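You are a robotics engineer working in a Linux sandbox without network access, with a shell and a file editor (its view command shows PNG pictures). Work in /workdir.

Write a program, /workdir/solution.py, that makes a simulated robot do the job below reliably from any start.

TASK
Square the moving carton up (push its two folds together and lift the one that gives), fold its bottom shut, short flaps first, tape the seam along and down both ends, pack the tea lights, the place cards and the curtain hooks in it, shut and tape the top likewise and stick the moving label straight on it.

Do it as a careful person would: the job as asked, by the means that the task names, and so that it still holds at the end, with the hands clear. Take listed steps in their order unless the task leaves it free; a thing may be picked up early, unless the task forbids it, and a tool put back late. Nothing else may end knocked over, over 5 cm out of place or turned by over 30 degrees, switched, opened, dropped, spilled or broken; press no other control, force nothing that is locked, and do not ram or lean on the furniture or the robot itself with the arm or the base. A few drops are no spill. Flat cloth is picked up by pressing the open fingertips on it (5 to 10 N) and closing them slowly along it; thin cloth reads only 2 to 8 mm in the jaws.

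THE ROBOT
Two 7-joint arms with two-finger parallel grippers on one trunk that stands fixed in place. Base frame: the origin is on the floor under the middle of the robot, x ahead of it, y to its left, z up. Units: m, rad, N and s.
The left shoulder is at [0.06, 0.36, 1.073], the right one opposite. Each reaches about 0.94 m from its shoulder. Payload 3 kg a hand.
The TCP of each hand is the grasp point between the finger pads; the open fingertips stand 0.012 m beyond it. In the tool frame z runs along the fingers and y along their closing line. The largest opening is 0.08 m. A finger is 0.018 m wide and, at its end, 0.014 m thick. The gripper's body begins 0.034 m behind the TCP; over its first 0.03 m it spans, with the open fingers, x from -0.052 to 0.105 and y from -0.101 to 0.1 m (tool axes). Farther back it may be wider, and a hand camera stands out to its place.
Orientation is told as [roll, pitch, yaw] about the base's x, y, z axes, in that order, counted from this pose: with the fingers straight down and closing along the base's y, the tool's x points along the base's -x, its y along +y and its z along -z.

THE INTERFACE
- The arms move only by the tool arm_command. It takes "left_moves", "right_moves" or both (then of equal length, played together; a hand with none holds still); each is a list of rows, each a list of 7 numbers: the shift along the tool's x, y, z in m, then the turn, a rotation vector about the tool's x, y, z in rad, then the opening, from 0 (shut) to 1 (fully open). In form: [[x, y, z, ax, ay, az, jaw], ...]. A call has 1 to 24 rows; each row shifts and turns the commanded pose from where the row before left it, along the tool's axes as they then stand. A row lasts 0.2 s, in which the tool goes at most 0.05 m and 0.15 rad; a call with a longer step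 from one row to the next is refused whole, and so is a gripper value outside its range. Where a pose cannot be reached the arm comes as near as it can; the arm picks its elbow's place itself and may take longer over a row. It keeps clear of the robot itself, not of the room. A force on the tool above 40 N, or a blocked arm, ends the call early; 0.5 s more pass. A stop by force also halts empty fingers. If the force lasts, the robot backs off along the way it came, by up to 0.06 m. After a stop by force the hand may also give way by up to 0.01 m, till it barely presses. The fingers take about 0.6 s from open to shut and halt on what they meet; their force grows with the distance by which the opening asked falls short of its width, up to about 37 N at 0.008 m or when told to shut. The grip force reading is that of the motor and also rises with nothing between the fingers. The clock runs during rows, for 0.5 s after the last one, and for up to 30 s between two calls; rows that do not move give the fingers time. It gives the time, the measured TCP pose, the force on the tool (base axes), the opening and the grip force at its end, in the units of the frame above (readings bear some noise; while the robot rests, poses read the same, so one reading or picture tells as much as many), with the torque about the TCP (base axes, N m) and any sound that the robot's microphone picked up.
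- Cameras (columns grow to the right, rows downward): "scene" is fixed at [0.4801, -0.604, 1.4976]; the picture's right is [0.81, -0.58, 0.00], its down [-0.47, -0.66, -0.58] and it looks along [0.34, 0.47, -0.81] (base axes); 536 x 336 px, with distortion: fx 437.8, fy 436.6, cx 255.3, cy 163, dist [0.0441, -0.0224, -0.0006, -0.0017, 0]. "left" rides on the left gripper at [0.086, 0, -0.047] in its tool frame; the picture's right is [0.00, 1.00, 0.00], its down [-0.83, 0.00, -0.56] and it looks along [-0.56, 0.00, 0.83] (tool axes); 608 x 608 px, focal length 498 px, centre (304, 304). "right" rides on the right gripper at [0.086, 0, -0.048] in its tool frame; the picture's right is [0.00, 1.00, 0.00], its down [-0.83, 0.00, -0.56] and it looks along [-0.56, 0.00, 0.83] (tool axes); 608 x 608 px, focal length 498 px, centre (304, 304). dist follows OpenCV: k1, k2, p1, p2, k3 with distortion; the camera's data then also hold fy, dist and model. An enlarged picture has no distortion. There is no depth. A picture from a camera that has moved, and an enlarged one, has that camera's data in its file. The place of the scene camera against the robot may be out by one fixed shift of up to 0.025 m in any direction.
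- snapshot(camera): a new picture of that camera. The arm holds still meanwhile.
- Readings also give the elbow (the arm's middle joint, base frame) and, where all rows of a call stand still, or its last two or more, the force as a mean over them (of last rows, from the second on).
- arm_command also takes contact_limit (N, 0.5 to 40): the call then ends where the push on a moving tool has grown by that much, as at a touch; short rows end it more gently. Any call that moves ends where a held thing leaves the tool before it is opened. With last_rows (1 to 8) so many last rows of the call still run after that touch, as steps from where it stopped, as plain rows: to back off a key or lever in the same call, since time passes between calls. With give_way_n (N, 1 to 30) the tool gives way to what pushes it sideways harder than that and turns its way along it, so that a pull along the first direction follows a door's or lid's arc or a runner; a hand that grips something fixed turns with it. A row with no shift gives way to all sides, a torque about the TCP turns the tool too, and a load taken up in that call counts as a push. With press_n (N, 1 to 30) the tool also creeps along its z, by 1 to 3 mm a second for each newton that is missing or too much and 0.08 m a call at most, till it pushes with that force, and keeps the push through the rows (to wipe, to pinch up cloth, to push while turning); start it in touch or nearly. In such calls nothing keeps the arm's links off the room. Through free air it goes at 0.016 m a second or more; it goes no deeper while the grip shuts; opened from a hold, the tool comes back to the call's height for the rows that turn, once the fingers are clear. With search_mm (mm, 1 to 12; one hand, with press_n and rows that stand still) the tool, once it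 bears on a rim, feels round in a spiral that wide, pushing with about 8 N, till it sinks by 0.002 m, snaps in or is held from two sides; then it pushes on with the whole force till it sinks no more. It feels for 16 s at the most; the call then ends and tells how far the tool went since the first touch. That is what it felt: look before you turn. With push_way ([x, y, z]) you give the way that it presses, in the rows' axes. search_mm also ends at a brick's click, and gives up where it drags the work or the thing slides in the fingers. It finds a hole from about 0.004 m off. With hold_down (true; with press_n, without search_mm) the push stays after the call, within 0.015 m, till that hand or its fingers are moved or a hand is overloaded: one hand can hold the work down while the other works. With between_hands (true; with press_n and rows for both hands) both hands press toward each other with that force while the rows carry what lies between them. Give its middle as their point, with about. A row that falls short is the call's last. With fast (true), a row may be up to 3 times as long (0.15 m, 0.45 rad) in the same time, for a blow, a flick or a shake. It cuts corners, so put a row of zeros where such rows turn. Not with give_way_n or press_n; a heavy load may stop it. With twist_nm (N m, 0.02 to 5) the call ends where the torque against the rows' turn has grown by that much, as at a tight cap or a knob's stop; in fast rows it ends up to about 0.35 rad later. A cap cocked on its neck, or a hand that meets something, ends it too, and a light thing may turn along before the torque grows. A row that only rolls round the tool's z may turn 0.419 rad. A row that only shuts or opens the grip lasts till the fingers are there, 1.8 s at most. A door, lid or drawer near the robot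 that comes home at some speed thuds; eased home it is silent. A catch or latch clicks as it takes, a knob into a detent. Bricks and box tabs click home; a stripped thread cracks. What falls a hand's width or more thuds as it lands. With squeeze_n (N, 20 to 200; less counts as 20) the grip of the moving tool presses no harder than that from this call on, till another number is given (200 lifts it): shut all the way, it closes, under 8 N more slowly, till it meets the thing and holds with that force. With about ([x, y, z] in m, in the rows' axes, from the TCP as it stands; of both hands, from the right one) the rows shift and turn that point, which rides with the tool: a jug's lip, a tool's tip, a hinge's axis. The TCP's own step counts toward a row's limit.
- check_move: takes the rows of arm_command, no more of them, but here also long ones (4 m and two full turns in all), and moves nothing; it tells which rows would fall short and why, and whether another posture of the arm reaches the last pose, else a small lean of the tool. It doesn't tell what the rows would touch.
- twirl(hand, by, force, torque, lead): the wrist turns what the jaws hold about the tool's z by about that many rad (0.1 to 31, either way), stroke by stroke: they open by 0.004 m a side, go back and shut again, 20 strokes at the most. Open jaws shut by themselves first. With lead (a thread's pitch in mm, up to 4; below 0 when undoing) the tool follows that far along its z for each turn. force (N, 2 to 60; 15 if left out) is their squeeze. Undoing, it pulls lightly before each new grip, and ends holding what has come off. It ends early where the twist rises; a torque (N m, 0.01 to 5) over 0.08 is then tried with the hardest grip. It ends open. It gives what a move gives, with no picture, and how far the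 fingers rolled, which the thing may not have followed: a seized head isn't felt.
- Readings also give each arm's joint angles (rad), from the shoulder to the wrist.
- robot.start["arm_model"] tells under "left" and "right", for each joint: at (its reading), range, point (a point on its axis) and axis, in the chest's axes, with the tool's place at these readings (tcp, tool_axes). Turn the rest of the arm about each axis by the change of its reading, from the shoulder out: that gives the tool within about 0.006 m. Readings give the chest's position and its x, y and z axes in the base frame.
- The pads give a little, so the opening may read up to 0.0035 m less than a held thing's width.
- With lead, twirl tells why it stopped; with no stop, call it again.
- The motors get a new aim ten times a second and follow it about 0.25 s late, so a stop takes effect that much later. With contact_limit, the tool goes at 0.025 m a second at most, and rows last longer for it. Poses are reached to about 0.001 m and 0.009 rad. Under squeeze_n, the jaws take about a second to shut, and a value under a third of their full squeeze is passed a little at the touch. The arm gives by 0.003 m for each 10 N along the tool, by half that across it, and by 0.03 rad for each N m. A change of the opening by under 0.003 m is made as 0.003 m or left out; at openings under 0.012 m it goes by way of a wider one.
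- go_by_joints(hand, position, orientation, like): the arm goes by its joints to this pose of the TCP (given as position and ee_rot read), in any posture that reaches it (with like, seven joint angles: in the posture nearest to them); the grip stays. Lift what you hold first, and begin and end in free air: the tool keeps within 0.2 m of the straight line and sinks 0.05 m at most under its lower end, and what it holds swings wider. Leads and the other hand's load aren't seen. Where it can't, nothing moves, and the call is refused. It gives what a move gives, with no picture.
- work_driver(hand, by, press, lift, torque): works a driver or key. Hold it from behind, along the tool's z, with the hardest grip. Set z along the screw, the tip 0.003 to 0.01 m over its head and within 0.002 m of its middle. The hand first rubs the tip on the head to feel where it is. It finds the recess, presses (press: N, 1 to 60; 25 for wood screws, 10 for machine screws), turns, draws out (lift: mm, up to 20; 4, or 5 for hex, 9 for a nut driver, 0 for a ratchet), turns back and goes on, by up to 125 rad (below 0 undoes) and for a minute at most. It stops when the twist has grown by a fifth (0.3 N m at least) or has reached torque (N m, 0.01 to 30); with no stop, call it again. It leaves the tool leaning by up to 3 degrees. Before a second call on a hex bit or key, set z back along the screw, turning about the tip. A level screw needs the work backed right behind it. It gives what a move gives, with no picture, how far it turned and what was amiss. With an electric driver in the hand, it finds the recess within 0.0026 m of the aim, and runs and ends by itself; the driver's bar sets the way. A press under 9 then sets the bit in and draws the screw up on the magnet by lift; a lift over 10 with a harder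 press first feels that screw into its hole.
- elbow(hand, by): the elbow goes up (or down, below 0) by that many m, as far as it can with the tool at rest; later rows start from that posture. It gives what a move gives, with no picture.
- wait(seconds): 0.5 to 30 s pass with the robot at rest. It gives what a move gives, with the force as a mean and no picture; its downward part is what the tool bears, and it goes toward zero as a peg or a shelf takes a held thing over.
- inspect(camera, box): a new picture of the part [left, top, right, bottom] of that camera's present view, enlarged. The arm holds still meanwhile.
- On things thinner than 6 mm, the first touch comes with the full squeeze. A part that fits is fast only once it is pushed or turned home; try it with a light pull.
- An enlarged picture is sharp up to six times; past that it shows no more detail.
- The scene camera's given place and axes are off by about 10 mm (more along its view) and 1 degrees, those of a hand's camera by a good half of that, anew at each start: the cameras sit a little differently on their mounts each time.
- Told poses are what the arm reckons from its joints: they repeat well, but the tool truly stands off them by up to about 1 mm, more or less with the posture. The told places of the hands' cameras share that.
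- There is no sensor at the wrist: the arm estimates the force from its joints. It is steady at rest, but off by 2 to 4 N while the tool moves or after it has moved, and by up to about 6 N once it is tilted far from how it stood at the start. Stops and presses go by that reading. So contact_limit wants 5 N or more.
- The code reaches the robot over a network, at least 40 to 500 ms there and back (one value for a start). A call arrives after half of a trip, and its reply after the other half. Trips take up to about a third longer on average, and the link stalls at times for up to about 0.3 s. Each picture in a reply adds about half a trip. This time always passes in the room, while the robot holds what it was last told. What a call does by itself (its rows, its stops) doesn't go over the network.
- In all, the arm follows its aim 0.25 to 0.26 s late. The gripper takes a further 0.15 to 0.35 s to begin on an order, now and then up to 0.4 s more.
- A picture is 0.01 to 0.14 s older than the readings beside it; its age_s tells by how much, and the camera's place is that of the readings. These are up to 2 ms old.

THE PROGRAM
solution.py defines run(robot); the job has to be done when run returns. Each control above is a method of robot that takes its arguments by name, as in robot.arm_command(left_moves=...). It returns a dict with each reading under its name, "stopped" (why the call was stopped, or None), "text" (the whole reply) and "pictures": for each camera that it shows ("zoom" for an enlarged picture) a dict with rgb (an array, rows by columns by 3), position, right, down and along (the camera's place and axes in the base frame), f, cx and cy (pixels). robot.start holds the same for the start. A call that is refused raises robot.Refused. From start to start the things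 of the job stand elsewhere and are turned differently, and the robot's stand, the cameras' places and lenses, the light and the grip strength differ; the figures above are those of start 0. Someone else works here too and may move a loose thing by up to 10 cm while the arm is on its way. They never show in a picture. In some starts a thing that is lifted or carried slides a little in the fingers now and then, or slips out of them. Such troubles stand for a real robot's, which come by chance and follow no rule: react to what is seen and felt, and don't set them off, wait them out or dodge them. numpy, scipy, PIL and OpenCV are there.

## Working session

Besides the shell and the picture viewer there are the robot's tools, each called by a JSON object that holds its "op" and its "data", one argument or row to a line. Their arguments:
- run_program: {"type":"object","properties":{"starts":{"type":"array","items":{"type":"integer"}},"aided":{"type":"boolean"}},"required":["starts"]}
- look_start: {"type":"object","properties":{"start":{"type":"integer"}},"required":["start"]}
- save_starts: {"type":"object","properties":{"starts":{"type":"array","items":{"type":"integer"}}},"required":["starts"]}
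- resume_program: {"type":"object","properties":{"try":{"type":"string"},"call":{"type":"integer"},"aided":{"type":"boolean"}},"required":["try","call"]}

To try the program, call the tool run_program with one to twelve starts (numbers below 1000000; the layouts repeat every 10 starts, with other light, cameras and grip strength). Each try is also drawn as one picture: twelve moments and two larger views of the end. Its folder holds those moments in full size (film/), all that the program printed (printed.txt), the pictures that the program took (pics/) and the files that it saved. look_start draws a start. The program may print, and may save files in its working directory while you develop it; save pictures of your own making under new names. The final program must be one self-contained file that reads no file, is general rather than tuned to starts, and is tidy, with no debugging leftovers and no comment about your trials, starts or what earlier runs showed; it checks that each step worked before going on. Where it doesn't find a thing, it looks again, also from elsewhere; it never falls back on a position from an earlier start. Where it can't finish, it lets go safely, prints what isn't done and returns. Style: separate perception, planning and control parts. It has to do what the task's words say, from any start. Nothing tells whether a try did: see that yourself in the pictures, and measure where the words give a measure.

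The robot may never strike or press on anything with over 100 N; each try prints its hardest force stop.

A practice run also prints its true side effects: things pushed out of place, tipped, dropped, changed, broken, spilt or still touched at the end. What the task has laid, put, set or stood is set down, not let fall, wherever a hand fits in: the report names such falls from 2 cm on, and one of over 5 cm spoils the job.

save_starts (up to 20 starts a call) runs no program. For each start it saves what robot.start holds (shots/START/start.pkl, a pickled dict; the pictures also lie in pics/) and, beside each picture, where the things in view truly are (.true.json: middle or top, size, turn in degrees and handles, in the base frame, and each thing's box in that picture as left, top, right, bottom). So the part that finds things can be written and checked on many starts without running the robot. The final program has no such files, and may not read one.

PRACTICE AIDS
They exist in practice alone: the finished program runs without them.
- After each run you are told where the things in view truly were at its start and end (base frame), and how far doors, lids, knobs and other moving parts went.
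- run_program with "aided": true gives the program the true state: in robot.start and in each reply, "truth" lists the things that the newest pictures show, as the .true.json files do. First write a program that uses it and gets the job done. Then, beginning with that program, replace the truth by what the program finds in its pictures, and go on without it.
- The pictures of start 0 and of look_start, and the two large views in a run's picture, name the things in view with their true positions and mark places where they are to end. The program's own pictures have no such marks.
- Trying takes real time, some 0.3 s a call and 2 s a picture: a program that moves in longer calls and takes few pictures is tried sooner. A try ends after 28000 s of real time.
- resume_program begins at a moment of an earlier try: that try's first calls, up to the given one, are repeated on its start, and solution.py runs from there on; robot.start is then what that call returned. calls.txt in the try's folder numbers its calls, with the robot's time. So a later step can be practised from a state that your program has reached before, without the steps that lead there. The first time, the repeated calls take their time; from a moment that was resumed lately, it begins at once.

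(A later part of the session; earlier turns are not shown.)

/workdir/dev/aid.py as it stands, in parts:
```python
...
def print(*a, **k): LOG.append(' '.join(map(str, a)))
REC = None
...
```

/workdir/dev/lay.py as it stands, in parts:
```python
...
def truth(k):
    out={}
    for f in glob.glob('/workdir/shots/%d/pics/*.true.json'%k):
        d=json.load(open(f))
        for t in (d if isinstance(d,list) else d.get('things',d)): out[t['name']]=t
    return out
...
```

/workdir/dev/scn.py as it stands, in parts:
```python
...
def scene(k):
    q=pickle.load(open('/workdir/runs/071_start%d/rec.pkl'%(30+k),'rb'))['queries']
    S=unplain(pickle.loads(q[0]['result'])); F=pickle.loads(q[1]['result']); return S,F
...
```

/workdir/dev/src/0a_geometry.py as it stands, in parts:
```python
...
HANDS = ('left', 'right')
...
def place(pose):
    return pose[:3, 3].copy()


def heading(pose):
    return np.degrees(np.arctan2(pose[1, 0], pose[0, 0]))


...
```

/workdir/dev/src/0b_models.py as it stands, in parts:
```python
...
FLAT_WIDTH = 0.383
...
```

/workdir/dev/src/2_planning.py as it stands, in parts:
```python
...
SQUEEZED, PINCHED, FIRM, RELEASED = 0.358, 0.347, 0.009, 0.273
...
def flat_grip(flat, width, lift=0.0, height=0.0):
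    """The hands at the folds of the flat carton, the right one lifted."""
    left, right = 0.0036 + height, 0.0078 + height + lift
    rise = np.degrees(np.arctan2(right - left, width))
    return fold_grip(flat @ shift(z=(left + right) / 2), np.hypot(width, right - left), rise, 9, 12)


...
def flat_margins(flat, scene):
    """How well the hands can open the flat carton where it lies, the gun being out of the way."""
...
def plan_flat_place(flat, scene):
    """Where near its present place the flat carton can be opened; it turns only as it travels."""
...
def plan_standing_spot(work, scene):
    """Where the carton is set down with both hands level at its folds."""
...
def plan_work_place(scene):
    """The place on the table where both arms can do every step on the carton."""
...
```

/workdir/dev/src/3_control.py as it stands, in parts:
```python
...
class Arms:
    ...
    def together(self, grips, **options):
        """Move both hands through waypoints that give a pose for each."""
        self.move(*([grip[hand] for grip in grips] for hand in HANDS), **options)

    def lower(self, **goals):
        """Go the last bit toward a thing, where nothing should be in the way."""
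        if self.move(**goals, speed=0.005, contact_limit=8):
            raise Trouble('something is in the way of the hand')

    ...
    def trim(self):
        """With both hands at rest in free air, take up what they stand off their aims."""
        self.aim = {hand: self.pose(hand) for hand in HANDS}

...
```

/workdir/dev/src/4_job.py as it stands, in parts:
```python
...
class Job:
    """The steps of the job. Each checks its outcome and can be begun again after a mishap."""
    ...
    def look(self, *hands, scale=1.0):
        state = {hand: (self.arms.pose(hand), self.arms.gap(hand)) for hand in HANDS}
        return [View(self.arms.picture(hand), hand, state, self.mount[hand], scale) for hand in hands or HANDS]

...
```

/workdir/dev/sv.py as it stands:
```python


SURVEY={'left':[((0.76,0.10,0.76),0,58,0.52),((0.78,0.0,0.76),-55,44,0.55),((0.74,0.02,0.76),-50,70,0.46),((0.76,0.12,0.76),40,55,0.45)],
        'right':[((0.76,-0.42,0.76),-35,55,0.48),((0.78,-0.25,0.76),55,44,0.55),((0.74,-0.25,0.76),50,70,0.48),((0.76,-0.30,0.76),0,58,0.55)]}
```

```bash
cd /workdir && cat dev/rec.py dev/aid.py dev/build.py dev/fin.py; ls runs | grep -E "start[0-9]*6$"
```

```text
import pickle
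np.set_printoptions(precision=3, suppress=True, linewidth=170)
class Recorder:
    """dev only: logs pictures' places and the truth"""
    def __init__(s, robot):
        s._r = robot; s.start = robot.start; s.Refused = robot.Refused; s.truth = {}; s.log = []; s.calls = 0; s.tag = ''; s.fresh = {}
        s.note(robot.start); s.last = robot.start
    def note(s, r):
        for t in r.get('truth') or []:
            s.truth[t['name'].replace('moving carton ', '')] = t; s.fresh[t['name'].replace('moving carton ', '')] = s.calls
    def __getattr__(s, name):
        f = getattr(s._r, name)
        def call(**kw):
            r = f(**kw); s.calls += 1; s.note(r)
            if 'left_position' in r: s.last = r
            if name == 'snapshot':
                p = r['pictures'][kw['camera']]
                s.log.append(dict(call=s.calls, tag=s.tag, camera=kw['camera'], position=np.array(p['position']), truth=r.get('truth'), reply={k: v for k, v in s.last.items() if k not in ('pictures', 'truth', 'text', 'arm_model')}))
            return r
        return call
    def save(s, **more):
        pickle.dump(dict(log=s.log, **more), open('rec.pkl', 'wb'))
import base64, traceback, builtins, sys, time
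LOG = []
def print(*a, **k): LOG.append(' '.join(map(str, a)))
REC = None
def short(M): return '(%.3f %.3f %.3f|%.0f)' % (*place(M), heading(M))
def tpose(t, d=0): return frame(t['centre']) @ rz(t['yaw'] + d)
def near_yaw(M, guess): return M if guess is None or M[:3, 0] @ guess[:3, 0] > 0 else M @ rz(180)
def err(a, b, per=360): return '(%.0f %.0f %.1f)' % (*((place(a) - place(b))[:2] * 1000), wrap(heading(a) - heading(b), per))
def true_flat():
    F = tpose(REC.truth['moving carton'], 90) @ shift(0, -0.08); F[2, 3] = TABLE; return F
def true_gun():
    t = REC.truth['red tape gun']
    return frame(t['handles'][0]) @ rz(t['yaw'] - 90) @ shift(0.039, 0.238)
def true_carton(guess):
    T = REC.truth; t = T['moving carton']; z = t['centre'][2]; bottom_up = z > 0.84
    recent = max(('left wall', 'right wall', 'back wall'), key=lambda k: REC.fresh.get(k, -1))
    th = T[recent]['now'] if recent != 'back wall' else 180 - T[recent]['now']
    if bottom_up:
        F = rz(t['yaw'] + 180); c = np.array(t['centre']) - WIDTH / 2 * apply(F, (cos(th), sin(th), 0))
    else:
        F = rz(wrap(t['yaw'], 180)); c = np.array(t['centre']) - WIDTH / 2 * apply(F, (cos(180 - th), sin(180 - th), 0)); th = 180 - th
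    c[2] = TABLE + (STANDING if bottom_up else CLOSED)
    C = Carton(near_yaw(frame(c) @ F, guess.pose), th, guess.upper, guess.lower); up = {}
    for k, f in T.items():
        if k.endswith('bottom flap' if bottom_up else 'top flap') and REC.fresh[k] >= REC.calls - 2:
            up[min(FLAPS, key=lambda i: norm(place(C.wall(i)[0])[:2] - f['pivot'][:2]))] = f['now']
    return C.folded(up), up
def plain(x):
    if isinstance(x, (Box, Carton, Scene)): return (type(x).__name__, {k: plain(v) for k, v in x.__dict__.items()})
    if isinstance(x, dict): return {k: plain(v) for k, v in x.items()}
    return x
def unplain(x):
    if isinstance(x, tuple) and len(x) == 2 and isinstance(x[0], str): return globals()[x[0]](**{k: unplain(v) for k, v in x[1].items()})
    if isinstance(x, dict): return {k: unplain(v) for k, v in x.items()}
    return x
def told(kind, views, guess, result, **more):
    REC.queries.append(dict(kind=kind, views=[v.index for v in views], guess=pickle.dumps(plain(guess)), result=pickle.dumps(plain(result)), **more))
SHARE = [0]; DEPTH = [0]
_require = require
def require(views, name, shape, others, least):
    SHARE[0] = support(views, shape, others); _require(views, name, shape, others, least)
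def pics(views): return 'p' + ','.join(str(v.index) for v in views)
def truth_of(name):
    key = {'flat carton': 'moving carton', 'tape gun': 'red tape gun', 'label': 'moving label'}.get(name, name)
    if key not in REC.truth or REC.fresh[key] < REC.calls - 2: return None
    return true_flat() if name == 'flat carton' else true_gun() if name == 'tape gun' else tpose(REC.truth[key], 90 * (name == 'label'))
_find = find
def find(views, name, guess, reach, turn, *a, **k):
    if DEPTH[0]: return _find(views, name, guess, reach, turn, *a, **k)
    T = truth_of(name); R = None
    try:
        R = _find(views, name, guess, reach, turn, *a, **k); return R
    except NotSeen:
        if name in LENIENT and reach < 0.02: return guess
        raise
    finally:
        told('find', views, guess, T, name=name, found=R, reach=reach, turn=turn, scale=views[0].rgb.shape[0] / 608)
        print('  %s %s r%.2f s%.2f' % (name, pics(views), reach, SHARE[0]), 'NOTSEEN' if R is None else 'moved ' + err(R, guess, 180), '' if T is None else 'err ' + err(guess if R is None else R, T, 180))
_find_all = find_all
def find_all(views):
    DEPTH[0] += 1
    try: m, S, F = _find_all(views)
    finally: DEPTH[0] -= 1
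    told('scene', views, None, S)
    if 'moving label' in REC.truth: print('  scene', 'edge %.3f' % S.table_edge, 'flat', err(F, true_flat()), 'gun', err(S.gun, true_gun()), 'label', err(S.label, tpose(REC.truth['moving label'], 90)), *(err(b.pose, tpose(REC.truth[n]), 180) for n, b in S.packs.items()))
    return m, S, F
_find_carton = find_carton
def find_carton(views, guess):
    C = None
    try: C = _find_carton(views, guess); return C
    finally:
        line = '  carton %s s%.2f ' % (pics(views), SHARE[0]) + ('NOTSEEN' if C is None else '%s moved %s c%.0f %s' % (short(C.pose), err(C.pose, guess.pose), C.corner, np.round(C.upper).astype(int)))
        T, seen = true_carton(guess) if 'moving carton' in REC.truth else (None, {}); told('carton', views, guess, T, seen=seen, found=plain(C))
        if T is not None:
            c = C or guess; line += ' err %s c%+.0f %s tilt %s' % (err(c.pose, T.pose), c.corner - T.corner, [int(c.upper[i] - seen[i]) if i in seen else '' for i in FLAPS], REC.truth['moving carton']['tilt'])
        print(line)
_find_held_gun = find_held_gun
def find_held_gun(views, guess):
    G = None; T = None
    try: G = _find_held_gun(views, guess); return G
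    finally:
        f = lambda G: 'NOTSEEN' if G is None else '%s %.1f' % (np.round(place(inv(guess) @ G) * 1000, 1), np.degrees(turn_between(guess, G))[0])
        if 'red tape gun' in REC.truth:
            t = REC.truth['red tape gun']; mk = lambda p: guess @ shift(-0.039, -0.19 + p[1], p[2]) @ rx(p[0] * 1000) @ shift(0.039, 0.19)
            T = mk(least_squares(lambda p: np.r_[apply(mk(p), (-0.039, -0.238, 0)) - t['handles'][0], apply(mk(p), (-0.054, -0.143, 0)) - t['centre']], np.zeros(3)).x)
        told('held', views, guess, T, found=G); print('  held gun %s s%.2f' % (pics(views), SHARE[0]), f(G), '' if T is None else 'true ' + f(T))
_look = Job.look
def look(self, *hands, **k):
    views = _look(self, *hands, **k)
    for i, v in enumerate(views): v.index = len(REC.log) - len(views) + i
    return views
Job.look = look
_move = Arms.move
def move(self, *a, **k):
    f = sys._getframe(1); inner = f.f_code.co_name
    while f.f_code.co_name in ('together', 'grip', 'move', 'lower'): f = f.f_back
    n = len(self.heard); r = None
    try: r = _move(self, *a, **k); return r
    finally:
        line = ' TOUCH' if r else ''
        for h in HANDS:
            F = self.force(h); e = (place(self.pose(h)) - place(self.aim[h])) * 1000
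            if norm(F) > 6.5 or norm(e) > 3.5: line += ' %s F%s e%s' % (h[0], np.round(F).astype(int), np.round(e).astype(int))
            if inner == 'grip' and k['jaws'].get(h) == 0: line += ' gap %.4f' % self.gap(h)
        if f.f_code.co_name in SNAP:
            REC.snapshot(camera='scene'); t = REC.truth['moving carton']
            line += ' | p%d c%s y%.0f t%.0f w%s' % (len(REC.log), np.round(t['centre'], 3), t['yaw'], t['tilt'], [round(REC.truth[k]['now']) for k in ('left wall', 'right wall') if REC.fresh.get(k) == REC.calls])
        if line or self.heard[n:]: print('   #%d %s:%d' % (REC.calls + CALL0, f.f_code.co_name, f.f_lineno), line, ' '.join(sorted(set(self.heard[n:].replace('heard:', ' ').replace(',', ' ').split()))))
Arms.move = move
_init = Trouble.__init__
def init(self, *a):
    _init(self, *a); f = sys._getframe(1); st = []
    while f and f.f_code.co_name not in ('persist', 'run'): st.append('%s:%d' % (f.f_code.co_name, f.f_lineno)); f = f.f_back
    if not isinstance(self, NotSeen): print('   !! #%d' % (REC.calls + CALL0), str(a[0])[:150], [s for s in st if not s.startswith(('move', 'together', 'ensure'))][:3], *(np.round(JOB.arms.reply[h + '_joint angles'], 1) for h in HANDS))
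Trouble.__init__ = init
STATE_KEYS = ('mount', 'scene', 'flat', 'carton', 'work', 'standing_spot', 'packed', 'gun_home', 'gun_aside', 'gun_grip', 'taken')
LENIENT = ('flat carton',)
def finale(job): pass
def run(robot):
    global REC, JOB
    REC = Recorder(robot); REC.queries = []; JOB = job = Job(REC); states = {}; ok = True
    if STATE:
        st = pickle.loads(base64.b64decode(STATE)); job.arms.posture = st.pop('posture'); aim = st.pop('aim'); job.arms.aim = {h: aim[h] if apart(aim[h], job.arms.aim[h])[0] < 0.02 else job.arms.aim[h] for h in HANDS}; job.arms.jaw = st.pop('jaw'); REC.truth = {**st.pop('truth'), **REC.truth}; REC.fresh = {k: -9 for k in REC.truth}
        for k, v in st.items(): setattr(job, k, unplain(v))
    def keep(i): states[i] = (REC.calls + CALL0, pickle.dumps(dict({k: plain(getattr(job, k)) for k in STATE_KEYS}, posture=job.arms.posture, aim=job.arms.aim, jaw=job.arms.jaw, truth=REC.truth)))
    try:
        for i, (name, step) in list(enumerate(job.steps()))[FIRST:LAST]:
            if i > FIRST: job.arms.wait(0.5)
            keep(i); REC.tag = name; print('== %d %s (call %d, %.0f s)' % (i, name, REC.calls + CALL0, job.arms.reply['time']))
            ok = job.persist(name, step)
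            if not ok: job.recover(keep_label=False); break
        if ok: job.arms.wait(0.5); keep(i + 1); REC.tag = 'finale'; finale(job)
    except Exception as e:
        ok = False; print('CRASH', repr(e), [(f.name, f.lineno) for f in traceback.extract_tb(e.__traceback__)][1:][-4:])
    REC.save(mount=job.mount, states=states, queries=REC.queries); open('log.txt', 'w').write('\n'.join(LOG) + '\n')
    builtins.print('OK' if ok else 'FAILED', *[l[:90] for l in LOG if l.startswith(('Could', 'CRASH', 'The'))][:5], sep=' | ')
"""build.py [final=1] [from=RUN:STEP] [last=N] [call=N] [extra=file] [snap=func] -> solution.py"""
import sys,glob,pickle,base64
o=dict(a.split('=') for a in sys.argv[1:])
src=''.join(open(f).read().rstrip('\n')+'\n\n\n' for f in sorted(glob.glob('/workdir/dev/src/*.py'))).rstrip('\n')+'\n'
if 'final' not in o:
    state,first,call0='',0,0
    if 'from' in o:
        run,first=o['from'].split(':'); first=int(first); d=sorted(glob.glob('/workdir/runs/%s*'%run))[-1]
        call0,st=pickle.load(open(d+'/rec.pkl','rb'))['states'][first]; state=base64.b64encode(st).decode(); print('resume',d.split('/')[-1],'call',call0)
    call0=int(o.get('call',call0))
    src+='SNAP=%r\n'%o.get('snap','').split(',')+'FIRST,LAST,CALL0=%d,%d,%d\nSTATE=%r\n'%(first,int(o.get('last',99)),call0,state)+open('/workdir/dev/rec.py').read()+open('/workdir/dev/aid.py').read()
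    for f in filter(None,o.get('extra','').split(',')): src+=open(f).read()
open('/workdir/solution.py','w').write(src); exec(compile(src,'solution.py','exec'),{'__name__':'__main__'})
def finale(job):
    C = job.carton; a = job.arms
    a.swing('right', viewpoint(apply(C.face, (-0.112, 0, -0.04)), 25, 35, 0.3)); job.look('right')
    a.swing('right', vantage('right', place(job.work) + 0.14 * Z, 55, 47))
    a.swing('left', viewpoint(apply(C.face, (0.112, 0, -0.04)), -115, 55, 0.33)); job.look('left')
    a.swing('left', vantage('left', place(job.work) + 0.14 * Z, 55, 47))
049_start6
071_start36
078_start46
080_start56
082_start66
```

```bash
cd /workdir && grep -E "^   #|==" runs/082_start66/log.txt | cut -c1-200 | head -60; echo ------; sed -n 1,45p runs/080_start56/log.txt | cut -c1-200; echo -----; sed -n 1,40p runs/078_start46/log.txt | cut -c1-200
```

```text
== 0 look round (call 0, 0 s)
== 1 make room for the carton (call 19, 52 s)
   #29 take:1507  gap 0.0218 
   #43 drag_flat:1531  r F[-1  1  9] e[0 0 0] 
   #44 drag_flat:1533  r F[4 1 8] e[0 0 0] 
== 2 square the carton up (call 50, 111 s)
   #55 pinch_flat:1560  l F[-11  22   6] e[-1  9 -1] r F[  8 -21   0] e[  2 -13   4] 
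   #72 take:1507  gap 0.0218 
   #89 pinch_flat:1560  l F[-12  22   7] e[-1  9  0] r F[  9 -20   1] e[  2 -13   4] 
   #91 pinch_flat:1562  l F[-4  8  1] e[0 3 0] r F[ 2 -5  2] e[ 0 -4  1] 
   #95 open_and_stand:1569  l F[-7 11  1] e[-1  6  1] r F[  8 -11  -1] e[ 2 -8  1] 
   #96 open_and_stand:1573  l F[-5  9  1] e[-1  5  0] r F[ 7 -9 -3] e[ 2 -8  1] 
   #97 open_and_stand:1574  l F[-5  7  0] e[0 0 0] r F[ 6 -8 -2] e[ 16  21 -29] 
   #98 recover:1450  l F[-3  7  1] e[0 0 0] r F[ 5 -8 -2] e[ 16  21 -30] 
   #99 recover:1451  l F[ 2 -4  1] e[ 1 -4  0] r F[ 2  1 -2] e[ 15  26 -30] 
   #100 recover:1450  l F[ 2 -4  1] e[ 1 -3  0] 
   #101 recover:1455  l F[ 1 -4  1] e[ 2 -4  1] 
   #102 recover:1455  l F[ 1 -5  2] e[ 2 -4  1] 
------
== 0 look round (call 0, 0 s)
  flat (0.748 -0.225 0.740|23) 
== 1 square the carton up (call 16, 20 s)
  flat (0.748 -0.225 0.740|23) guess (0.748 -0.225 0.740|23)
  gun (0.923 -0.526 0.769|-80) guess (0.923 -0.526 0.769|-80)
  flat (0.748 -0.225 0.740|23) guess (0.748 -0.225 0.740|23)
   #32 drag_flat:958  r F[-3 -1  9] e[0 0 0] 
   #33 drag_flat:960  r F[2 0 8] e[0 0 0] 
  flat (0.676 -0.244 0.740|18) guess (0.668 -0.245 0.740|18)
   #40 square_up:982  l F[-10  21   7] e[0 9 0] r F[  6 -18   0] e[  2 -12   3] 
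   #42 square_up:983  l F[-2  8  2] e[0 3 0] r F[ 1 -4  2] e[ 0 -3  2] 
   #45 square_up:986  l F[-9  8  1] e[ 0  6 -1] r F[ 10 -12  -3] e[ 2 -7  1] 
   #46 square_up:989  l F[-7  7  0] e[ 0  7 -1] r F[ 10 -12  -3] e[ 2 -7  1] 
   #47 square_up:990  l F[-4  8  0] e[2 6 0] r F[ 5 -9 -3] e[ 0 -7 -1] 
   #48 square_up:991  l F[-2  6  0] e[ 3  7 -1] r F[ 4 -9 -1] e[ 0 -6  0] 
   #49 square_up:992  l F[-2  5  4] e[4 7 0] r F[ 5 -8  4] e[ 0 -6  2] 
   #50 square_up:993  l F[-2 -6  2] e[0 1 0] 
  carton (0.667 -0.280 0.871|50) off [-2  2] corner 100 [0, 0, 0, 0] tilt 90
== 2 turn the carton to the working place (call 56, 112 s)
  carton (0.677 -0.170 0.871|-5) off [7 1] corner 94 [0, 0, 0, 0] tilt 90
== 3 fold the bottom shut (call 65, 130 s)
  carton (0.685 -0.180 0.871|-4) off [  9 -10] corner 88 [0, 57, 0, -1] tilt 90
  carton (0.677 -0.185 0.871|-4) off [-8 -5] corner 90 [58, 57, 0, -1] tilt 90
  carton (0.688 -0.194 0.871|-5) off [12 -9] corner 88 [94, 92, 0, -3] tilt 90
   #84 tuck_short_flaps:1037  l F[-3 -2 11] e[0 1 4] 
  carton (0.690 -0.213 0.871|-3) off [  3 -18] corner 88 [83, 88, 38, -1] tilt 90
  carton (0.669 -0.170 0.871|-5) off [-1  0] corner 88 [83, 88, 38, -1] tilt 90
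   #101 fold_long_flaps:1051  l F[0 0 8] e[0 0 4] 
   #102 fold_long_flaps:1054  l F[-2 -1  7] e[1 0 3] 
  carton (0.669 -0.172 0.871|-5) off [-1 -2] corner 88 [88, 88, 52, 49] tilt 90
== 4 tape the bottom (call 112, 329 s)
  gun (0.923 -0.616 0.769|-80) guess (0.923 -0.616 0.769|-80)
  gun in hand off [ 1. -2. -2.] [-2. -3. -2.] 0
   pitch, slide [ 0.1 -2.5 -1.6] grip 36.9
  carton (0.669 -0.172 0.871|-5) off [0 0] corner 88 [88, 88, 52, 49] tilt 90
   #123 tape:1125  r F[ 3  3 -5] e[0 0 0] 
   #124 tape:1127  l F[ 2 -2 12] e[0 0 8] r F[ 4  4 -5] e[0 0 0] 
   #125 tape:1129  l F[ 2 -1 12] e[0 0 8] 
   #126 tape:1130  l F[-1 -1 13] e[ 0 -1  8] r F[ 7  3 -5] e[ 1 -1  0] rip
   #128 tape:1131  l F[ 0 -1 12] e[ 0 -1  7] rip rip,
  carton (0.668 -0.171 0.871|-5) off [0 1] corner 88 [90, 90, 90, 90] tilt 90
   #133 tape:1136  l F[-4  0 15] e[0 0 8] 
   #134 tape:1138  l F[-4  0 15] e[ 0 -1  8] r F[4 3 4] e[1 1 3] rip
   #135 tape:1138  l F[-4 -1 15] e[ 0 -1  8] rip rip,
   #137 tape:1138  l F[-4  0 15] e[ 0 -1  8] rip rip,
-----
== 0 look round (call 0, 0 s)
  flat (0.748 -0.225 0.740|23) 
== 1 square the carton up (call 16, 17 s)
  flat (0.748 -0.225 0.740|23) guess (0.748 -0.225 0.740|23)
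  gun (0.923 -0.526 0.769|-80) guess (0.923 -0.526 0.769|-80)
  flat (0.748 -0.225 0.740|23) guess (0.748 -0.225 0.740|23)
   #32 drag_flat:958  r F[0 0 8] e[0 0 0] 
   #33 drag_flat:960  r F[2 0 8] e[0 0 0] 
  flat (0.715 -0.241 0.740|22) guess (0.708 -0.245 0.740|23)
   #39 drag_flat:958  r F[-1 -3  7] e[0 0 0] 
   #40 drag_flat:960  r F[2 0 7] e[0 0 0] 
  flat (0.711 -0.243 0.740|23) guess (0.708 -0.245 0.740|23)
   #47 square_up:982  l F[-9 21  5] e[-2  9  0] r F[  9 -18   0] e[  3 -11   4] 
   #49 square_up:983  l F[-2  7 -1] e[ 0  3 -1] 
FAILED Trouble('the right hand fell short by 0.009 m and 6 degrees') [('square_up', 986), ('together', 847), ('move', 1367)] [-0.   1.   0.8  1.7 -0.2 -0.1 -0.8] [-0.3  1.4  0.2  0.4  0.4  1.8  1. ]
```

```bash
cd /workdir && cat dev/ik.py dev/off.py dev/show.py dev/scn.py; ls runs/082_start66 runs/082_start66/film; sed -n 50,100p runs/082_start66/calls.txt | cut -c1-150
```

```text
import math
exec(open('/workdir/dev/t10.py').read().split("_best=")[0]); exec(open('/workdir/dev/kin.py').read())
_s=pickle.load(open('/workdir/shots/0/start.pkl','rb')); K={h:Kin(_s['arm_model'][h],np.array([0,0,1.073])) for h in HANDS}
def nat(h,M):
    S=[q for q in K[h].all(M[:3,3],M[:3,:3],n=24) if K[h].fk(q)[2][3][2]>1.05 and q[1]>-1.2 and abs(q[0])<1.6]
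    if not S: return 'none'
    mar=lambda q:np.minimum(q-K[h].lo,K[h].hi-q).min()
    q=max(S,key=mar); return '%s lim %.2f elbow %s n=%d'%(np.round(q,1),mar(q),np.round(K[h].fk(q)[2][3],2),len(S))
import pickle,glob,json,os,sys,time
from PIL import Image
for f in sorted(glob.glob('/workdir/dev/src/[012]*.py')): exec(open(f).read())
if 'SURVEY' not in globals(): exec(open('/workdir/dev/sv.py').read())
np.set_printoptions(precision=3,suppress=True,linewidth=170)
def picture(path):
    d=json.load(open(path[:-4]+'.json')); d={k:(np.array(v) if isinstance(v,list) else v) for k,v in d.items()}
    d['rgb']=np.array(Image.open(path).convert('RGB')); return d
def handposes(reply):
    return {h:(frame(reply[h+'_position'],Rotation.from_euler('xyz',reply[h+'_ee_rot']).as_matrix()@np.diag([-1.,1,-1])),reply[h+'_finger_gap']) for h in HANDS}
class Run:
    def __init__(s,name):
        s.dir=sorted(glob.glob('/workdir/runs/%s*'%name))[-1]; s.rec=pickle.load(open(glob.glob(s.dir+'/**/rec.pkl',recursive=True)[0],'rb')); s.log=s.rec['log']
        s.files={}
        for f in glob.glob(s.dir+'/pics/*.png'): s.files[int(os.path.basename(f)[:3])]=f
        fs=[f for k,f in sorted(s.files.items()) if k>0]
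        for e in s.log[::-1]:
            while not (e['camera'] in os.path.basename(fs[-1]) and np.allclose(json.load(open(fs[-1][:-4]+'.json'))['position'],e['position'],atol=3e-4)): fs.pop()
            e['file']=fs.pop()
        s.mount=s.rec.get('mount') or {h:np.eye(4) for h in HANDS}
    def view(s,i,scale=1.0):
        e=s.log[i]; p=picture(e['file']); assert np.allclose(p['position'],e['position'],atol=1e-3)
        v=View(p,e['camera'],handposes(e['reply']) if 'left_position' in e['reply'] else {h:(viewpoint(*SURVEY[h][i//2]),0.08) for h in HANDS},s.mount[e['camera']],scale); v.truth={t['name'].replace('moving carton ',''):t for t in e['truth'] or []}; return v
def sheet(ims,cols,size=None,path='/workdir/v/a.png'):
    if size: ims=[cv2.resize(i,(size,int(size*i.shape[0]/i.shape[1])),interpolation=cv2.INTER_AREA) for i in ims]
    ims=ims+[ims[0]*0]*(-len(ims)%cols)
    Image.fromarray(np.vstack([np.hstack(ims[i:i+cols]) for i in range(0,len(ims),cols)])).save(path)
def dots(v,pts,col=(0,255,0),im=None,r=0):
    im=v.rgb.copy() if im is None else im
    for u in v.pixels(np.array(pts)):
        if 0<=u[0]<607 and 0<=u[1]<607: cv2.circle(im,(int(round(u[0])),int(round(u[1]))),r,col,-1)
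    return im
def up(im): return np.ascontiguousarray(im[::-1,::-1])
def boxline(b,n=30):
    c=b.corners(); return np.vstack([np.linspace(c[i],c[j],n) for i in range(8) for j in range(i) if bin(i^j).count('1')==1])
def tbox(t): return Box(frame(t['centre'])@rz(t['yaw']),t['size'])
import sys,glob,os
from PIL import Image, ImageDraw
# usage: show.py size cols run item... ; item = picture number (hand pictures are turned upright), fN = film frame, 'all'
size,cols=int(sys.argv[1]),int(sys.argv[2]); run=sorted(glob.glob('/workdir/runs/%s*'%(sys.argv[3] if sys.argv[3]!='last' else '')))[-1]
fs=[]
for it in sys.argv[4:]:
    crop=None
    if ':' in it: it,c=it.split(':'); crop=[int(x) for x in c.split(',')]
    if it=='all': g=[f for f in sorted(glob.glob(run+'/pics/*.png')) if not os.path.basename(f).startswith('000')]
    elif it in('left','right','scene','zoom'): g=[f for f in sorted(glob.glob(run+'/pics/*_%s.png'%it)) if not os.path.basename(f).startswith('000')]
    elif it[0]=='f': g=glob.glob(run+'/film/%02d_*.png'%int(it[1:]))
    elif it[0]=='-': g=[sorted(glob.glob(run+'/pics/*.png'))[int(it)]]
    else: g=sorted(glob.glob(run+'/pics/%03d_*.png'%int(it)))
    fs+=[(f,crop) for f in g]
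ims=[]
for f,crop in fs:
    im=Image.open(f).convert('RGB')
    if im.width==im.height: im=im.rotate(180)
    if crop: im=im.crop(crop)
    im=im.resize((size,int(size*im.height/im.width)),Image.LANCZOS); ImageDraw.Draw(im).text((3,3),os.path.basename(f)[:-4],fill=(0,255,255)); ims.append(im)
rows=[ims[i:i+cols] for i in range(0,len(ims),cols)]
W=Image.new('RGB',(size*min(cols,len(ims)),sum(max(i.height for i in r) for r in rows))); y=0
for r in rows:
    for k,im in enumerate(r): W.paste(im,(k*size,y))
    y+=max(i.height for i in r)
W.save('/workdir/v/a.png'); print(run,W.size)
exec(open('/workdir/dev/off.py').read())
def unplain(x):
    if isinstance(x, tuple) and len(x) == 2 and isinstance(x[0], str): return globals()[x[0]](**{k: unplain(v) for k, v in x[1].items()})
    if isinstance(x, dict): return {k: unplain(v) for k, v in x.items()}
    return x
EDGE=[0.565,0.555,0.55,0.56,0.615,0.565,0.57,0.58,0.545,0.575]
def scene(k):
    q=pickle.load(open('/workdir/runs/071_start%d/rec.pkl'%(30+k),'rb'))['queries']
    S=unplain(pickle.loads(q[0]['result'])); F=pickle.loads(q[1]['result']); return S,F
def top(im,box,col,t=1):
    c=box.corners()[:,:2]; u=np.stack([(0.35-c[:,1])*380,(1.0-c[:,0])*380],1); cv2.polylines(im,[cv2.convexHull(u.astype(np.int32))],True,col,t)
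def sheetbox(F): return box_from(F,(-0.131,0.131),(-0.1915,0.1915),(0,0.008))
def canvas(S):
    im=np.full((200,440,3),255,np.uint8); r=int((1-S.table_edge)*380); im[r]=(150,150,150)
    for b in S.obstacles(): top(im,b,(0,0,0))
    return im
if __name__=='__main__' and 'scn' in sys.argv[0]:
    ims=[]
    for k in range(10):
        S,F=scene(k); im=canvas(S); top(im,sheetbox(F),(200,120,0)); G=plan_flat_place(F,S); top(im,sheetbox(G),(0,160,0))
        for h,p in flat_grip(G,0.394).items():
            for b in hand_boxes(p,0.048)[:3]: top(im,b,(0,0,255))
        cv2.putText(im,str(k),(5,20),0,0.7,(255,0,0),2); ims.append(im); print(k,round(S.table_edge,3),EDGE[k],place(F)[:2],round(heading(F)),place(S.gun)[:2],round(heading(S.gun)))
    sheet(ims,3)
ALL=[d[5:] for d in sorted(glob.glob('runs/07[18]*')+glob.glob('runs/080*'))]
def Cal(n):
    R=Run(n)
    if os.path.exists('dev/cal/%s.pkl'%n): R.mount,R.P=pickle.load(open('dev/cal/%s.pkl'%n,'rb'))
    return R
def Q(R,kind): return [dict(q,guess=unplain(pickle.loads(q['guess'])),result=unplain(pickle.loads(q['result'])),k=k) for k,q in enumerate(R.rec['queries']) if q['kind']==kind]
def err(a,b,per=360): return '(%3.0f %3.0f %4.1f)'%(*((place(a)-place(b))[:2]*1000),wrap(heading(a)-heading(b),per))
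runs/082_start66:
calls.txt
film
film.png
log.txt
pics
printed.txt
rec.pkl
solution.py

runs/082_start66/film:
00_0s.png
01_20s.png
02_57s.png
03_76s.png
04_95s.png
05_116s.png
06_136s.png
07_161s.png
08_189s.png
09_222s.png
10_249s.png
11_280s.png
50 111.3 s wait
51 116.5 s arm_command
52 116.9 s snapshot
53 117.4 s snapshot
54 119.4 s arm_command
55 121.7 s arm_command
56 125.5 s arm_command
57 127.4 s arm_command
58 128.7 s arm_command
59 130.5 s arm_command
60 131.9 s arm_command
61 136.0 s arm_command
62 139.2 s arm_command
63 142.3 s go_by_joints
64 143.9 s go_by_joints
65 144.3 s snapshot
66 144.8 s snapshot
67 148.0 s arm_command
68 151.3 s go_by_joints
69 151.6 s snapshot
70 154.2 s arm_command
71 157.3 s arm_command
72 159.6 s arm_command
73 161.4 s arm_command
74 163.1 s arm_command
75 165.2 s arm_command
76 168.1 s arm_command
77 170.3 s arm_command
78 172.5 s arm_command
79 174.1 s go_by_joints
80 174.4 s snapshot
81 177.9 s go_by_joints
82 179.0 s go_by_joints
83 179.3 s snapshot
84 179.8 s snapshot
85 186.0 s arm_command
86 186.3 s snapshot
87 186.8 s snapshot
88 188.9 s arm_command
89 191.2 s arm_command
90 195.2 s arm_command
91 199.1 s arm_command
92 202.7 s arm_command
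93 205.9 s arm_command
94 210.0 s arm_command
95 213.2 s arm_command
96 214.6 s arm_command
97 216.1 s arm_command
98 218.2 s arm_command
99 219.7 s arm_command
100 221.7 s arm_command
```

```bash
cd /workdir && export OMP_NUM_THREADS=1 OPENBLAS_NUM_THREADS=1 && cat > dev/t40.py <<'EOF'
exec(open('dev/scn.py').read())
for k in range(10):
    S,F=scene(k); old=S.table_edge
    for edge in (old, 0.605 if k==4 else 0.556):
        S.table_edge=edge
        G=plan_flat_place(F,S); W=plan_work_place(S); P=plan_standing_spot(W,S)
        g=flat_grip(G,0.394)
        s=lambda M:'(%.3f %.3f|%3.0f)'%(*place(M)[:2],heading(M))
        print(k,'edge %.3f'%edge,'flat',s(F),'->',s(G),'hands in %.3f %.3f'%(g['left'][0,3]-edge,g['right'][0,3]-edge),'m %.3f'%min(flat_margins(G,S)),'work',s(W),'spot',s(P))
EOF
time python3 dev/t40.py; cat dev/kin.py | head -60
```

```text
0 edge 0.571 flat (0.732 -0.207| -4) -> (0.722 -0.227| -4) hands in 0.166 0.137 m 0.007 work (0.660 -0.220| -5) spot (0.660 -0.260|  0)
0 edge 0.556 flat (0.732 -0.207| -4) -> (0.722 -0.227| -4) hands in 0.181 0.152 m 0.007 work (0.660 -0.220| -5) spot (0.660 -0.260|  0)
1 edge 0.583 flat (0.732 -0.220| -3) -> (0.672 -0.320| -3) hands in 0.100 0.078 m 0.002 work (0.670 -0.160| -5) spot (0.670 -0.280|  0)
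1 edge 0.556 flat (0.732 -0.220| -3) -> (0.672 -0.320| -3) hands in 0.127 0.105 m 0.002 work (0.660 -0.220| -5) spot (0.660 -0.280|  0)
2 edge 0.565 flat (0.755 -0.310|  0) -> (0.635 -0.400|  5) hands in 0.052 0.088 m -0.000 work (0.650 -0.240| -5) spot (0.650 -0.360|  0)
2 edge 0.556 flat (0.755 -0.310|  0) -> (0.615 -0.400|  0) hands in 0.059 0.059 m -0.000 work (0.650 -0.240| -5) spot (0.650 -0.360|  0)
3 edge 0.584 flat (0.724 -0.256|  7) -> (0.714 -0.296|  7) hands in 0.104 0.155 m 0.004 work (0.670 -0.150| -5) spot (0.670 -0.250|  0)
3 edge 0.556 flat (0.724 -0.256|  7) -> (0.714 -0.296|  7) hands in 0.132 0.183 m 0.004 work (0.660 -0.220| -5) spot (0.660 -0.250|  0)
4 edge 0.612 flat (0.791 -0.355| -4) -> (0.651 -0.385|  6) hands in 0.018 0.061 m -0.003 work (0.680 -0.270| -2) spot (0.680 -0.380|  5)
4 edge 0.605 flat (0.791 -0.355| -4) -> (0.651 -0.385|  6) hands in 0.025 0.068 m -0.002 work (0.670 -0.280| -2) spot (0.670 -0.390|  5)
5 edge 0.592 flat (0.736 -0.159| 11) -> (0.656 -0.189| 11) hands in 0.025 0.104 m 0.001 work (0.680 -0.170| -7) spot (0.680 -0.220|  0)
5 edge 0.556 flat (0.736 -0.159| 11) -> (0.656 -0.189| 11) hands in 0.061 0.140 m 0.003 work (0.660 -0.220| -5) spot (0.660 -0.220|  0)
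6 edge 0.579 flat (0.748 -0.225| 23) -> (0.668 -0.245| 18) hands in 0.025 0.154 m 0.001 work (0.670 -0.170| -5) spot (0.670 -0.280|  0)
6 edge 0.556 flat (0.748 -0.225| 23) -> (0.638 -0.245| 23) hands in 0.001 0.164 m 0.001 work (0.660 -0.220| -5) spot (0.660 -0.280|  0)
7 edge 0.570 flat (0.722 -0.317| -8) -> (0.642 -0.397|  7) hands in 0.047 0.097 m 0.002 work (0.660 -0.240| -5) spot (0.660 -0.370|  0)
7 edge 0.556 flat (0.722 -0.317| -8) -> (0.622 -0.397|  2) hands in 0.059 0.073 m 0.001 work (0.640 -0.260| -5) spot (0.640 -0.370|  0)
8 edge 0.549 flat (0.703 -0.299| -5) -> (0.693 -0.279| -5) hands in 0.162 0.126 m 0.002 work (0.650 -0.220| -2) spot (0.650 -0.310|  0)
8 edge 0.556 flat (0.703 -0.299| -5) -> (0.693 -0.279| -5) hands in 0.155 0.119 m 0.002 work (0.650 -0.220| -2) spot (0.650 -0.310|  0)
9 edge 0.568 flat (0.726 -0.211|  1) -> (0.746 -0.231|  1) hands in 0.175 0.182 m 0.000 work (0.660 -0.220| -5) spot (0.660 -0.280|  0)
9 edge 0.556 flat (0.726 -0.211|  1) -> (0.746 -0.231|  1) hands in 0.187 0.194 m 0.000 work (0.660 -0.220| -5) spot (0.660 -0.280|  0)
def skew(a): return np.array([[0,-a[2],a[1]],[a[2],0,-a[0]],[-a[1],a[0],0]])
class Kin:
    def __init__(s, m, chest):
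        s.at=np.array(m['at']); s.lo,s.hi=np.array(m['range']).T
        s.pt=np.array(m['point'])+chest; s.ax=np.array(m['axis']); s.ax/=np.linalg.norm(s.ax,axis=1)[:,None]
        s.tcp=np.array(m['tcp'])+chest; s.R=np.array(m['tool_axes']).T
        s.K=[skew(a) for a in s.ax]; s.K2=[k@k for k in s.K]
    def fk(s,q):
        R=np.eye(3); t=np.zeros(3); pts=np.empty((7,3)); axs=np.empty((7,3))
        for i,d in enumerate(q-s.at):
            pts[i]=R@s.pt[i]+t; axs[i]=R@s.ax[i]
            R=R@(np.eye(3)+math.sin(d)*s.K[i]+(1-math.cos(d))*s.K2[i]); t=pts[i]-R@s.pt[i]
        return R@s.tcp+t,R@s.R,pts,axs
    def ik(s,p,R,q,it=40,margin=0.05):
        q=np.array(q,float)
        for _ in range(it):
            pc,Rc,pts,axs=s.fk(q)
            e=np.r_[p-pc,0.3*cv2.Rodrigues(R@Rc.T)[0].ravel()]
            err=np.linalg.norm(e)
            if err<3e-4: break
            J=np.vstack([np.cross(axs,pc-pts).T,0.3*axs.T])
            for _ in range(2):
                dq=J.T@np.linalg.solve(J@J.T+(2e-4+0.02*err**2*10)*np.eye(6),e)
                st=((q<=s.lo+margin+1e-9)&(dq<0))|((q>=s.hi-margin-1e-9)&(dq>0))
                if not st.any(): break
                J[:,st]=0
            q=np.clip(q+dq*min(1,0.5/np.abs(dq).max()),s.lo+margin,s.hi-margin)
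        return q,err
    def all(s,p,R,n=30,seed=0):
        rng=np.random.default_rng(seed); out=[]
        for k in range(n):
            q,e=s.ik(p,R,s.at+rng.normal(size=7)*np.array([.5,.4,.7,.5,1.5,.8,1.5]))
            if e<1e-3: out.append(q)
        return out
real	0m37.281s
user	0m36.692s
sys	0m0.152s
```

```bash
cd /workdir && cat > dev/x1.py <<'EOF'
def pinch_flat(self):
    arms, flat, wide = self.arms, self.flat, FLAT_WIDTH + 0.011
    arms.together([flat_grip(flat, wide + 0.01, height=0.14), flat_grip(flat, wide, height=0.016)], jaws={'left': 0.6, 'right': 0.0}, hold=3)
    arms.trim()
    self.look(scale=0.5)
    arms.lower(**flat_grip(flat, wide))
    arms.together([flat_grip(flat, SQUEEZED)], speed=0.003)
    def tell():
        r = arms.reply
        print('   ', [(np.round(r[h + '_position'], 4), np.round(r[h + '_force'], 1), np.round(r[h + '_torque'], 2), np.round(r[h+'_elbow'],2), r[h + '_finger_gap']) for h in HANDS])
    tell()
    try:
        for lift in (0.03, 0.045, 0.06, 0.075, 0.085):
            arms.together([flat_grip(flat, PINCHED, lift=lift)], speed=0.003); tell()
            REC.snapshot(camera='scene'); REC.snapshot(camera='left')
    except Trouble:
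        tell(); print(arms.reply['text'][:900]); REC.snapshot(camera='scene'); REC.snapshot(camera='left')
    raise RuntimeError
Job.pinch_flat = pinch_flat
EOF
python3 dev/build.py from=082_start66:2 last=3 extra=dev/x1.py
```

```text
resume 082_start66 call 50
```

{"op": "resume_program", "data": {
  "try": "082_start66",
  "call": 50,
  "aided": true
}}

```text
start 66: the program ran to its end; ended at 133 s after 20 calls; force stops 0; side effects: moving carton right is still touched; moving carton back is still touched; moving carton left is still touched; picture: runs/083_start66/film.png
truly, at the start (base frame, m): moving carton middle [0.717, -0.151, 0.742], turned -67.0 degrees; tea lights middle [0.668, 0.057, 0.77], turned -5.0 degrees; moving carton inside top [0.676, -0.168, 0.823], turned -67.0 degrees; place cards middle [0.642, 0.176, 0.764], turned -91.0 degrees; curtain hooks middle [0.727, 0.175, 0.766], turned -82.0 degrees; moving label middle [0.859, 0.132, 0.824], turned -87.0 degrees; moving carton left bottom flap middle [0.625, -0.156, 0.748], turned to 0.0 degrees (shut 90.0, open 0.0); moving carton front bottom flap middle [0.633, -0.186, 0.742], turned to 0.0 degrees (shut 90.0, open 0.0); moving carton back bottom flap middle [0.694, -0.333, 0.751], turned to 0.0 degrees (shut 90.0, open 0.0); moving carton left wall middle [0.706, -0.123, 0.748], turned to 2.0 degrees (shut 90.0, open 0.0); moving carton right bottom flap middle [0.71, -0.36, 0.745], turned to -0.0 degrees (shut 90.0, open 0.0); moving carton back wall middle [0.779, -0.298, 0.751], turned to 178.0 degrees (shut 90.0, open 0.0); moving carton left top flap middle [0.787, -0.089, 0.748], turned to 0.0 degrees (shut 90.0, open 0.0); moving carton front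 top flap middle [0.802, -0.116, 0.742], turned to 0.0 degrees (shut 90.0, open 0.0); moving carton back top flap middle [0.863, -0.263, 0.751], turned to 0.0 degrees (shut 90.0, open 0.0); black felt board middle [0.779, 0.138, 0.744], turned -87.0 degrees
truly, at the end (base frame, m): moving carton middle [0.622, -0.182, 0.742], turned -68.0 degrees; tea lights middle [0.668, 0.057, 0.77], turned -5.0 degrees; moving carton inside top [0.581, -0.198, 0.824], turned -68.0 degrees; place cards middle [0.642, 0.176, 0.764], turned -91.0 degrees; curtain hooks middle [0.727, 0.175, 0.766], turned -82.0 degrees; moving carton left wall middle [0.605, -0.14, 0.791], turned to 34.5 degrees (shut 90.0, open 0.0); moving carton back wall middle [0.672, -0.304, 0.836], turned to 145.5 degrees (shut 90.0, open 0.0); moving carton left top flap middle [0.686, -0.107, 0.791], turned to 0.0 degrees (shut 90.0, open 0.0); moving carton left bottom flap middle [0.524, -0.172, 0.791], turned to 0.0 degrees (shut 90.0, open 0.0); moving carton right bottom flap middle [0.607, -0.378, 0.787], turned to -0.0 degrees (shut 90.0, open 0.0); moving carton back top flap middle [0.756, -0.27, 0.836], turned to 0.0 degrees (shut 90.0, open 0.0); moving carton front top flap middle [0.707, -0.147, 0.742], turned to 0.0 degrees (shut 90.0, open 0.0); moving carton back bottom flap middle [0.587, -0.338, 0.836], turned to 0.0 degrees (shut 90.0, open 0.0); moving carton front bottom flap middle [0.538, -0.216, 0.742], turned to 0.0 degrees (shut 90.0, open 0.0); red tape gun middle [0.77, -0.564, 0.769], turned 11.0 degrees; black felt board middle [0.779, 0.138, 0.744], turned -87.0 degrees
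truly, parts that move: moving carton left bottom flap turns from 90 (shut) to 0 (open) degrees: 0 at the start, 0 to 0 on the way, 0 at the end; moving carton front bottom flap turns from 90 (shut) to 0 (open) degrees: 0 at the start, 0 to 0.1 on the way, 0 at the end; moving carton back bottom flap turns from 90 (shut) to 0 (open) degrees: 0 at the start, 0 to 0 on the way, 0 at the end; moving carton left wall turns from 90 (shut) to 0 (open) degrees: 2 at the start, 2 to 34.5 on the way, 34.5 at the end; moving carton right bottom flap turns from 90 (shut) to 0 (open) degrees: -0 at the start, -0 to -0 on the way, -0 at the end; moving carton back wall turns from 90 (shut) to 0 (open) degrees: 178 at the start, 145.5 to 178 on the way, 145.5 at the end; moving carton left top flap turns from 90 (shut) to 0 (open) degrees: 0 at the start, 0 to 0 on the way, 0 at the end; moving carton front top flap turns from 90 (shut) to 0 (open) degrees: 0 at the start, 0 to 0 on the way, 0 at the end
FAILED | CRASH RuntimeError() [('persist', 1439), ('square_up', 1588), ('pinch_flat', 2125)]
```

```bash
cd /workdir && cut -c1-420 runs/083_start66/log.txt
```

```text
== 2 square the carton up (call 50, 111 s)
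   #55 pinch_flat:2114  l F[-11  24   6] e[-2  8 -1] r F[  9 -20   2] e[  3 -12   4] 
    [(array([ 0.574, -0.059,  0.753]), array([-11.3,  23.6,   6.2]), array([ 0.03,  0.03, -0.03]), array([0.32, 0.24, 1.23]), 0.0482), (array([ 0.722, -0.432,  0.762]), array([  9.2, -19.9,   1.8]), array([-0.45,  0.31,  0.17]), array([ 0.36, -0.27,  1.17]), 0.0)]
   #56 pinch_flat:2121  l F[-13  30   8] e[-3 12 -1] r F[ 11 -23   6] e[  4 -15   7] 
    [(array([ 0.576, -0.06 ,  0.753]), array([-12.9,  30.2,   8.3]), array([ 0.11,  0.12, -0.17]), array([0.32, 0.23, 1.23]), 0.0482), (array([ 0.72 , -0.429,  0.795]), array([ 10.6, -22.9,   5.6]), array([-0.53, -0.1 ,  0.16]), array([ 0.35, -0.26,  1.19]), 0.0)]
   #59 pinch_flat:2121  l F[-12  29   9] e[-2 11 -1] r F[  9 -20   7] e[  3 -11   6] 
    [(array([ 0.576, -0.061,  0.753]), array([-12.2,  28.8,   8.6]), array([ 0.14,  0.1 , -0.04]), array([0.32, 0.23, 1.23]), 0.0482), (array([ 0.72 , -0.425,  0.809]), array([  9. , -19.5,   6.7]), array([-0.39,  0.05,  0.09]), array([ 0.34, -0.26,  1.2 ]), 0.0)]
   #62 pinch_flat:2121  l F[-8 23  8] e[-2  9 -1] r F[  7 -14   6] e[ 2 -9  5] 
    [(array([ 0.577, -0.063,  0.753]), array([-8.5, 23.1,  8.2]), array([0.12, 0.09, 0.02]), array([0.32, 0.23, 1.22]), 0.0482), (array([ 0.719, -0.423,  0.822]), array([  6.7, -13.8,   6. ]), array([-0.34,  0.1 ,  0.14]), array([ 0.34, -0.26,  1.21]), 0.0)]
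   #65 pinch_flat:2121  l F[-5 12  2] e[-1  5 -1] r F[ 4 -8  4] e[ 2 -5  3] 
    [(array([ 0.577, -0.067,  0.753]), array([-4.9, 12. ,  1.8]), array([-0.02,  0.07, -0.07]), array([0.32, 0.23, 1.22]), 0.0482), (array([ 0.719, -0.419,  0.836]), array([ 4.5, -8.4,  4. ]), array([-0.26,  0.08,  0.1 ]), array([ 0.34, -0.26,  1.22]), 0.0)]
   #68 pinch_flat:2121  l F[-4  9  3] e[ 0  3 -1] 
    [(array([ 0.578, -0.069,  0.753]), array([-4.4,  8.9,  2.8]), array([-0.07, -0.03,  0.04]), array([0.32, 0.23, 1.22]), 0.0481), (array([ 0.718, -0.416,  0.844]), array([ 3.7, -4.6,  2.6]), array([-0.32,  0.16,  0.08]), array([ 0.33, -0.26,  1.22]), 0.0)]
CRASH RuntimeError() [('persist', 1439), ('square_up', 1588), ('pinch_flat', 2125)]
```

```bash
cd /workdir && cat > dev/x1.py <<'EOF'
def pinch_flat(self):
    arms, flat, wide = self.arms, self.flat, FLAT_WIDTH + 0.011
    arms.together([flat_grip(flat, wide + 0.01, height=0.14), flat_grip(flat, wide, height=0.016)], jaws={'left': 0.6, 'right': 0.0}, hold=3)
    arms.trim()
    arms.lower(**flat_grip(flat, wide))
    def tell():
        r = arms.reply; REC.snapshot(camera='scene'); t = REC.truth['moving carton']
        print('   ', [(np.round(r[h + '_position'], 4), np.round(r[h + '_force'], 1)) for h in HANDS], t['centre'], t['tilt'], REC.truth['left wall']['now'])
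    for s in (0.368,):
        arms.together([flat_grip(flat, s)], speed=0.003); tell()
        for lift in (0.015, 0.03, 0.045, 0.06, 0.075, 0.085):
            arms.together([flat_grip(flat, s + (PINCHED - s) * lift / 0.085, lift=lift)], speed=0.003); tell()
    raise RuntimeError
Job.pinch_flat = pinch_flat
EOF
python3 dev/build.py from=082_start66:2 last=3 extra=dev/x1.py
```

```text
resume 082_start66 call 50
```

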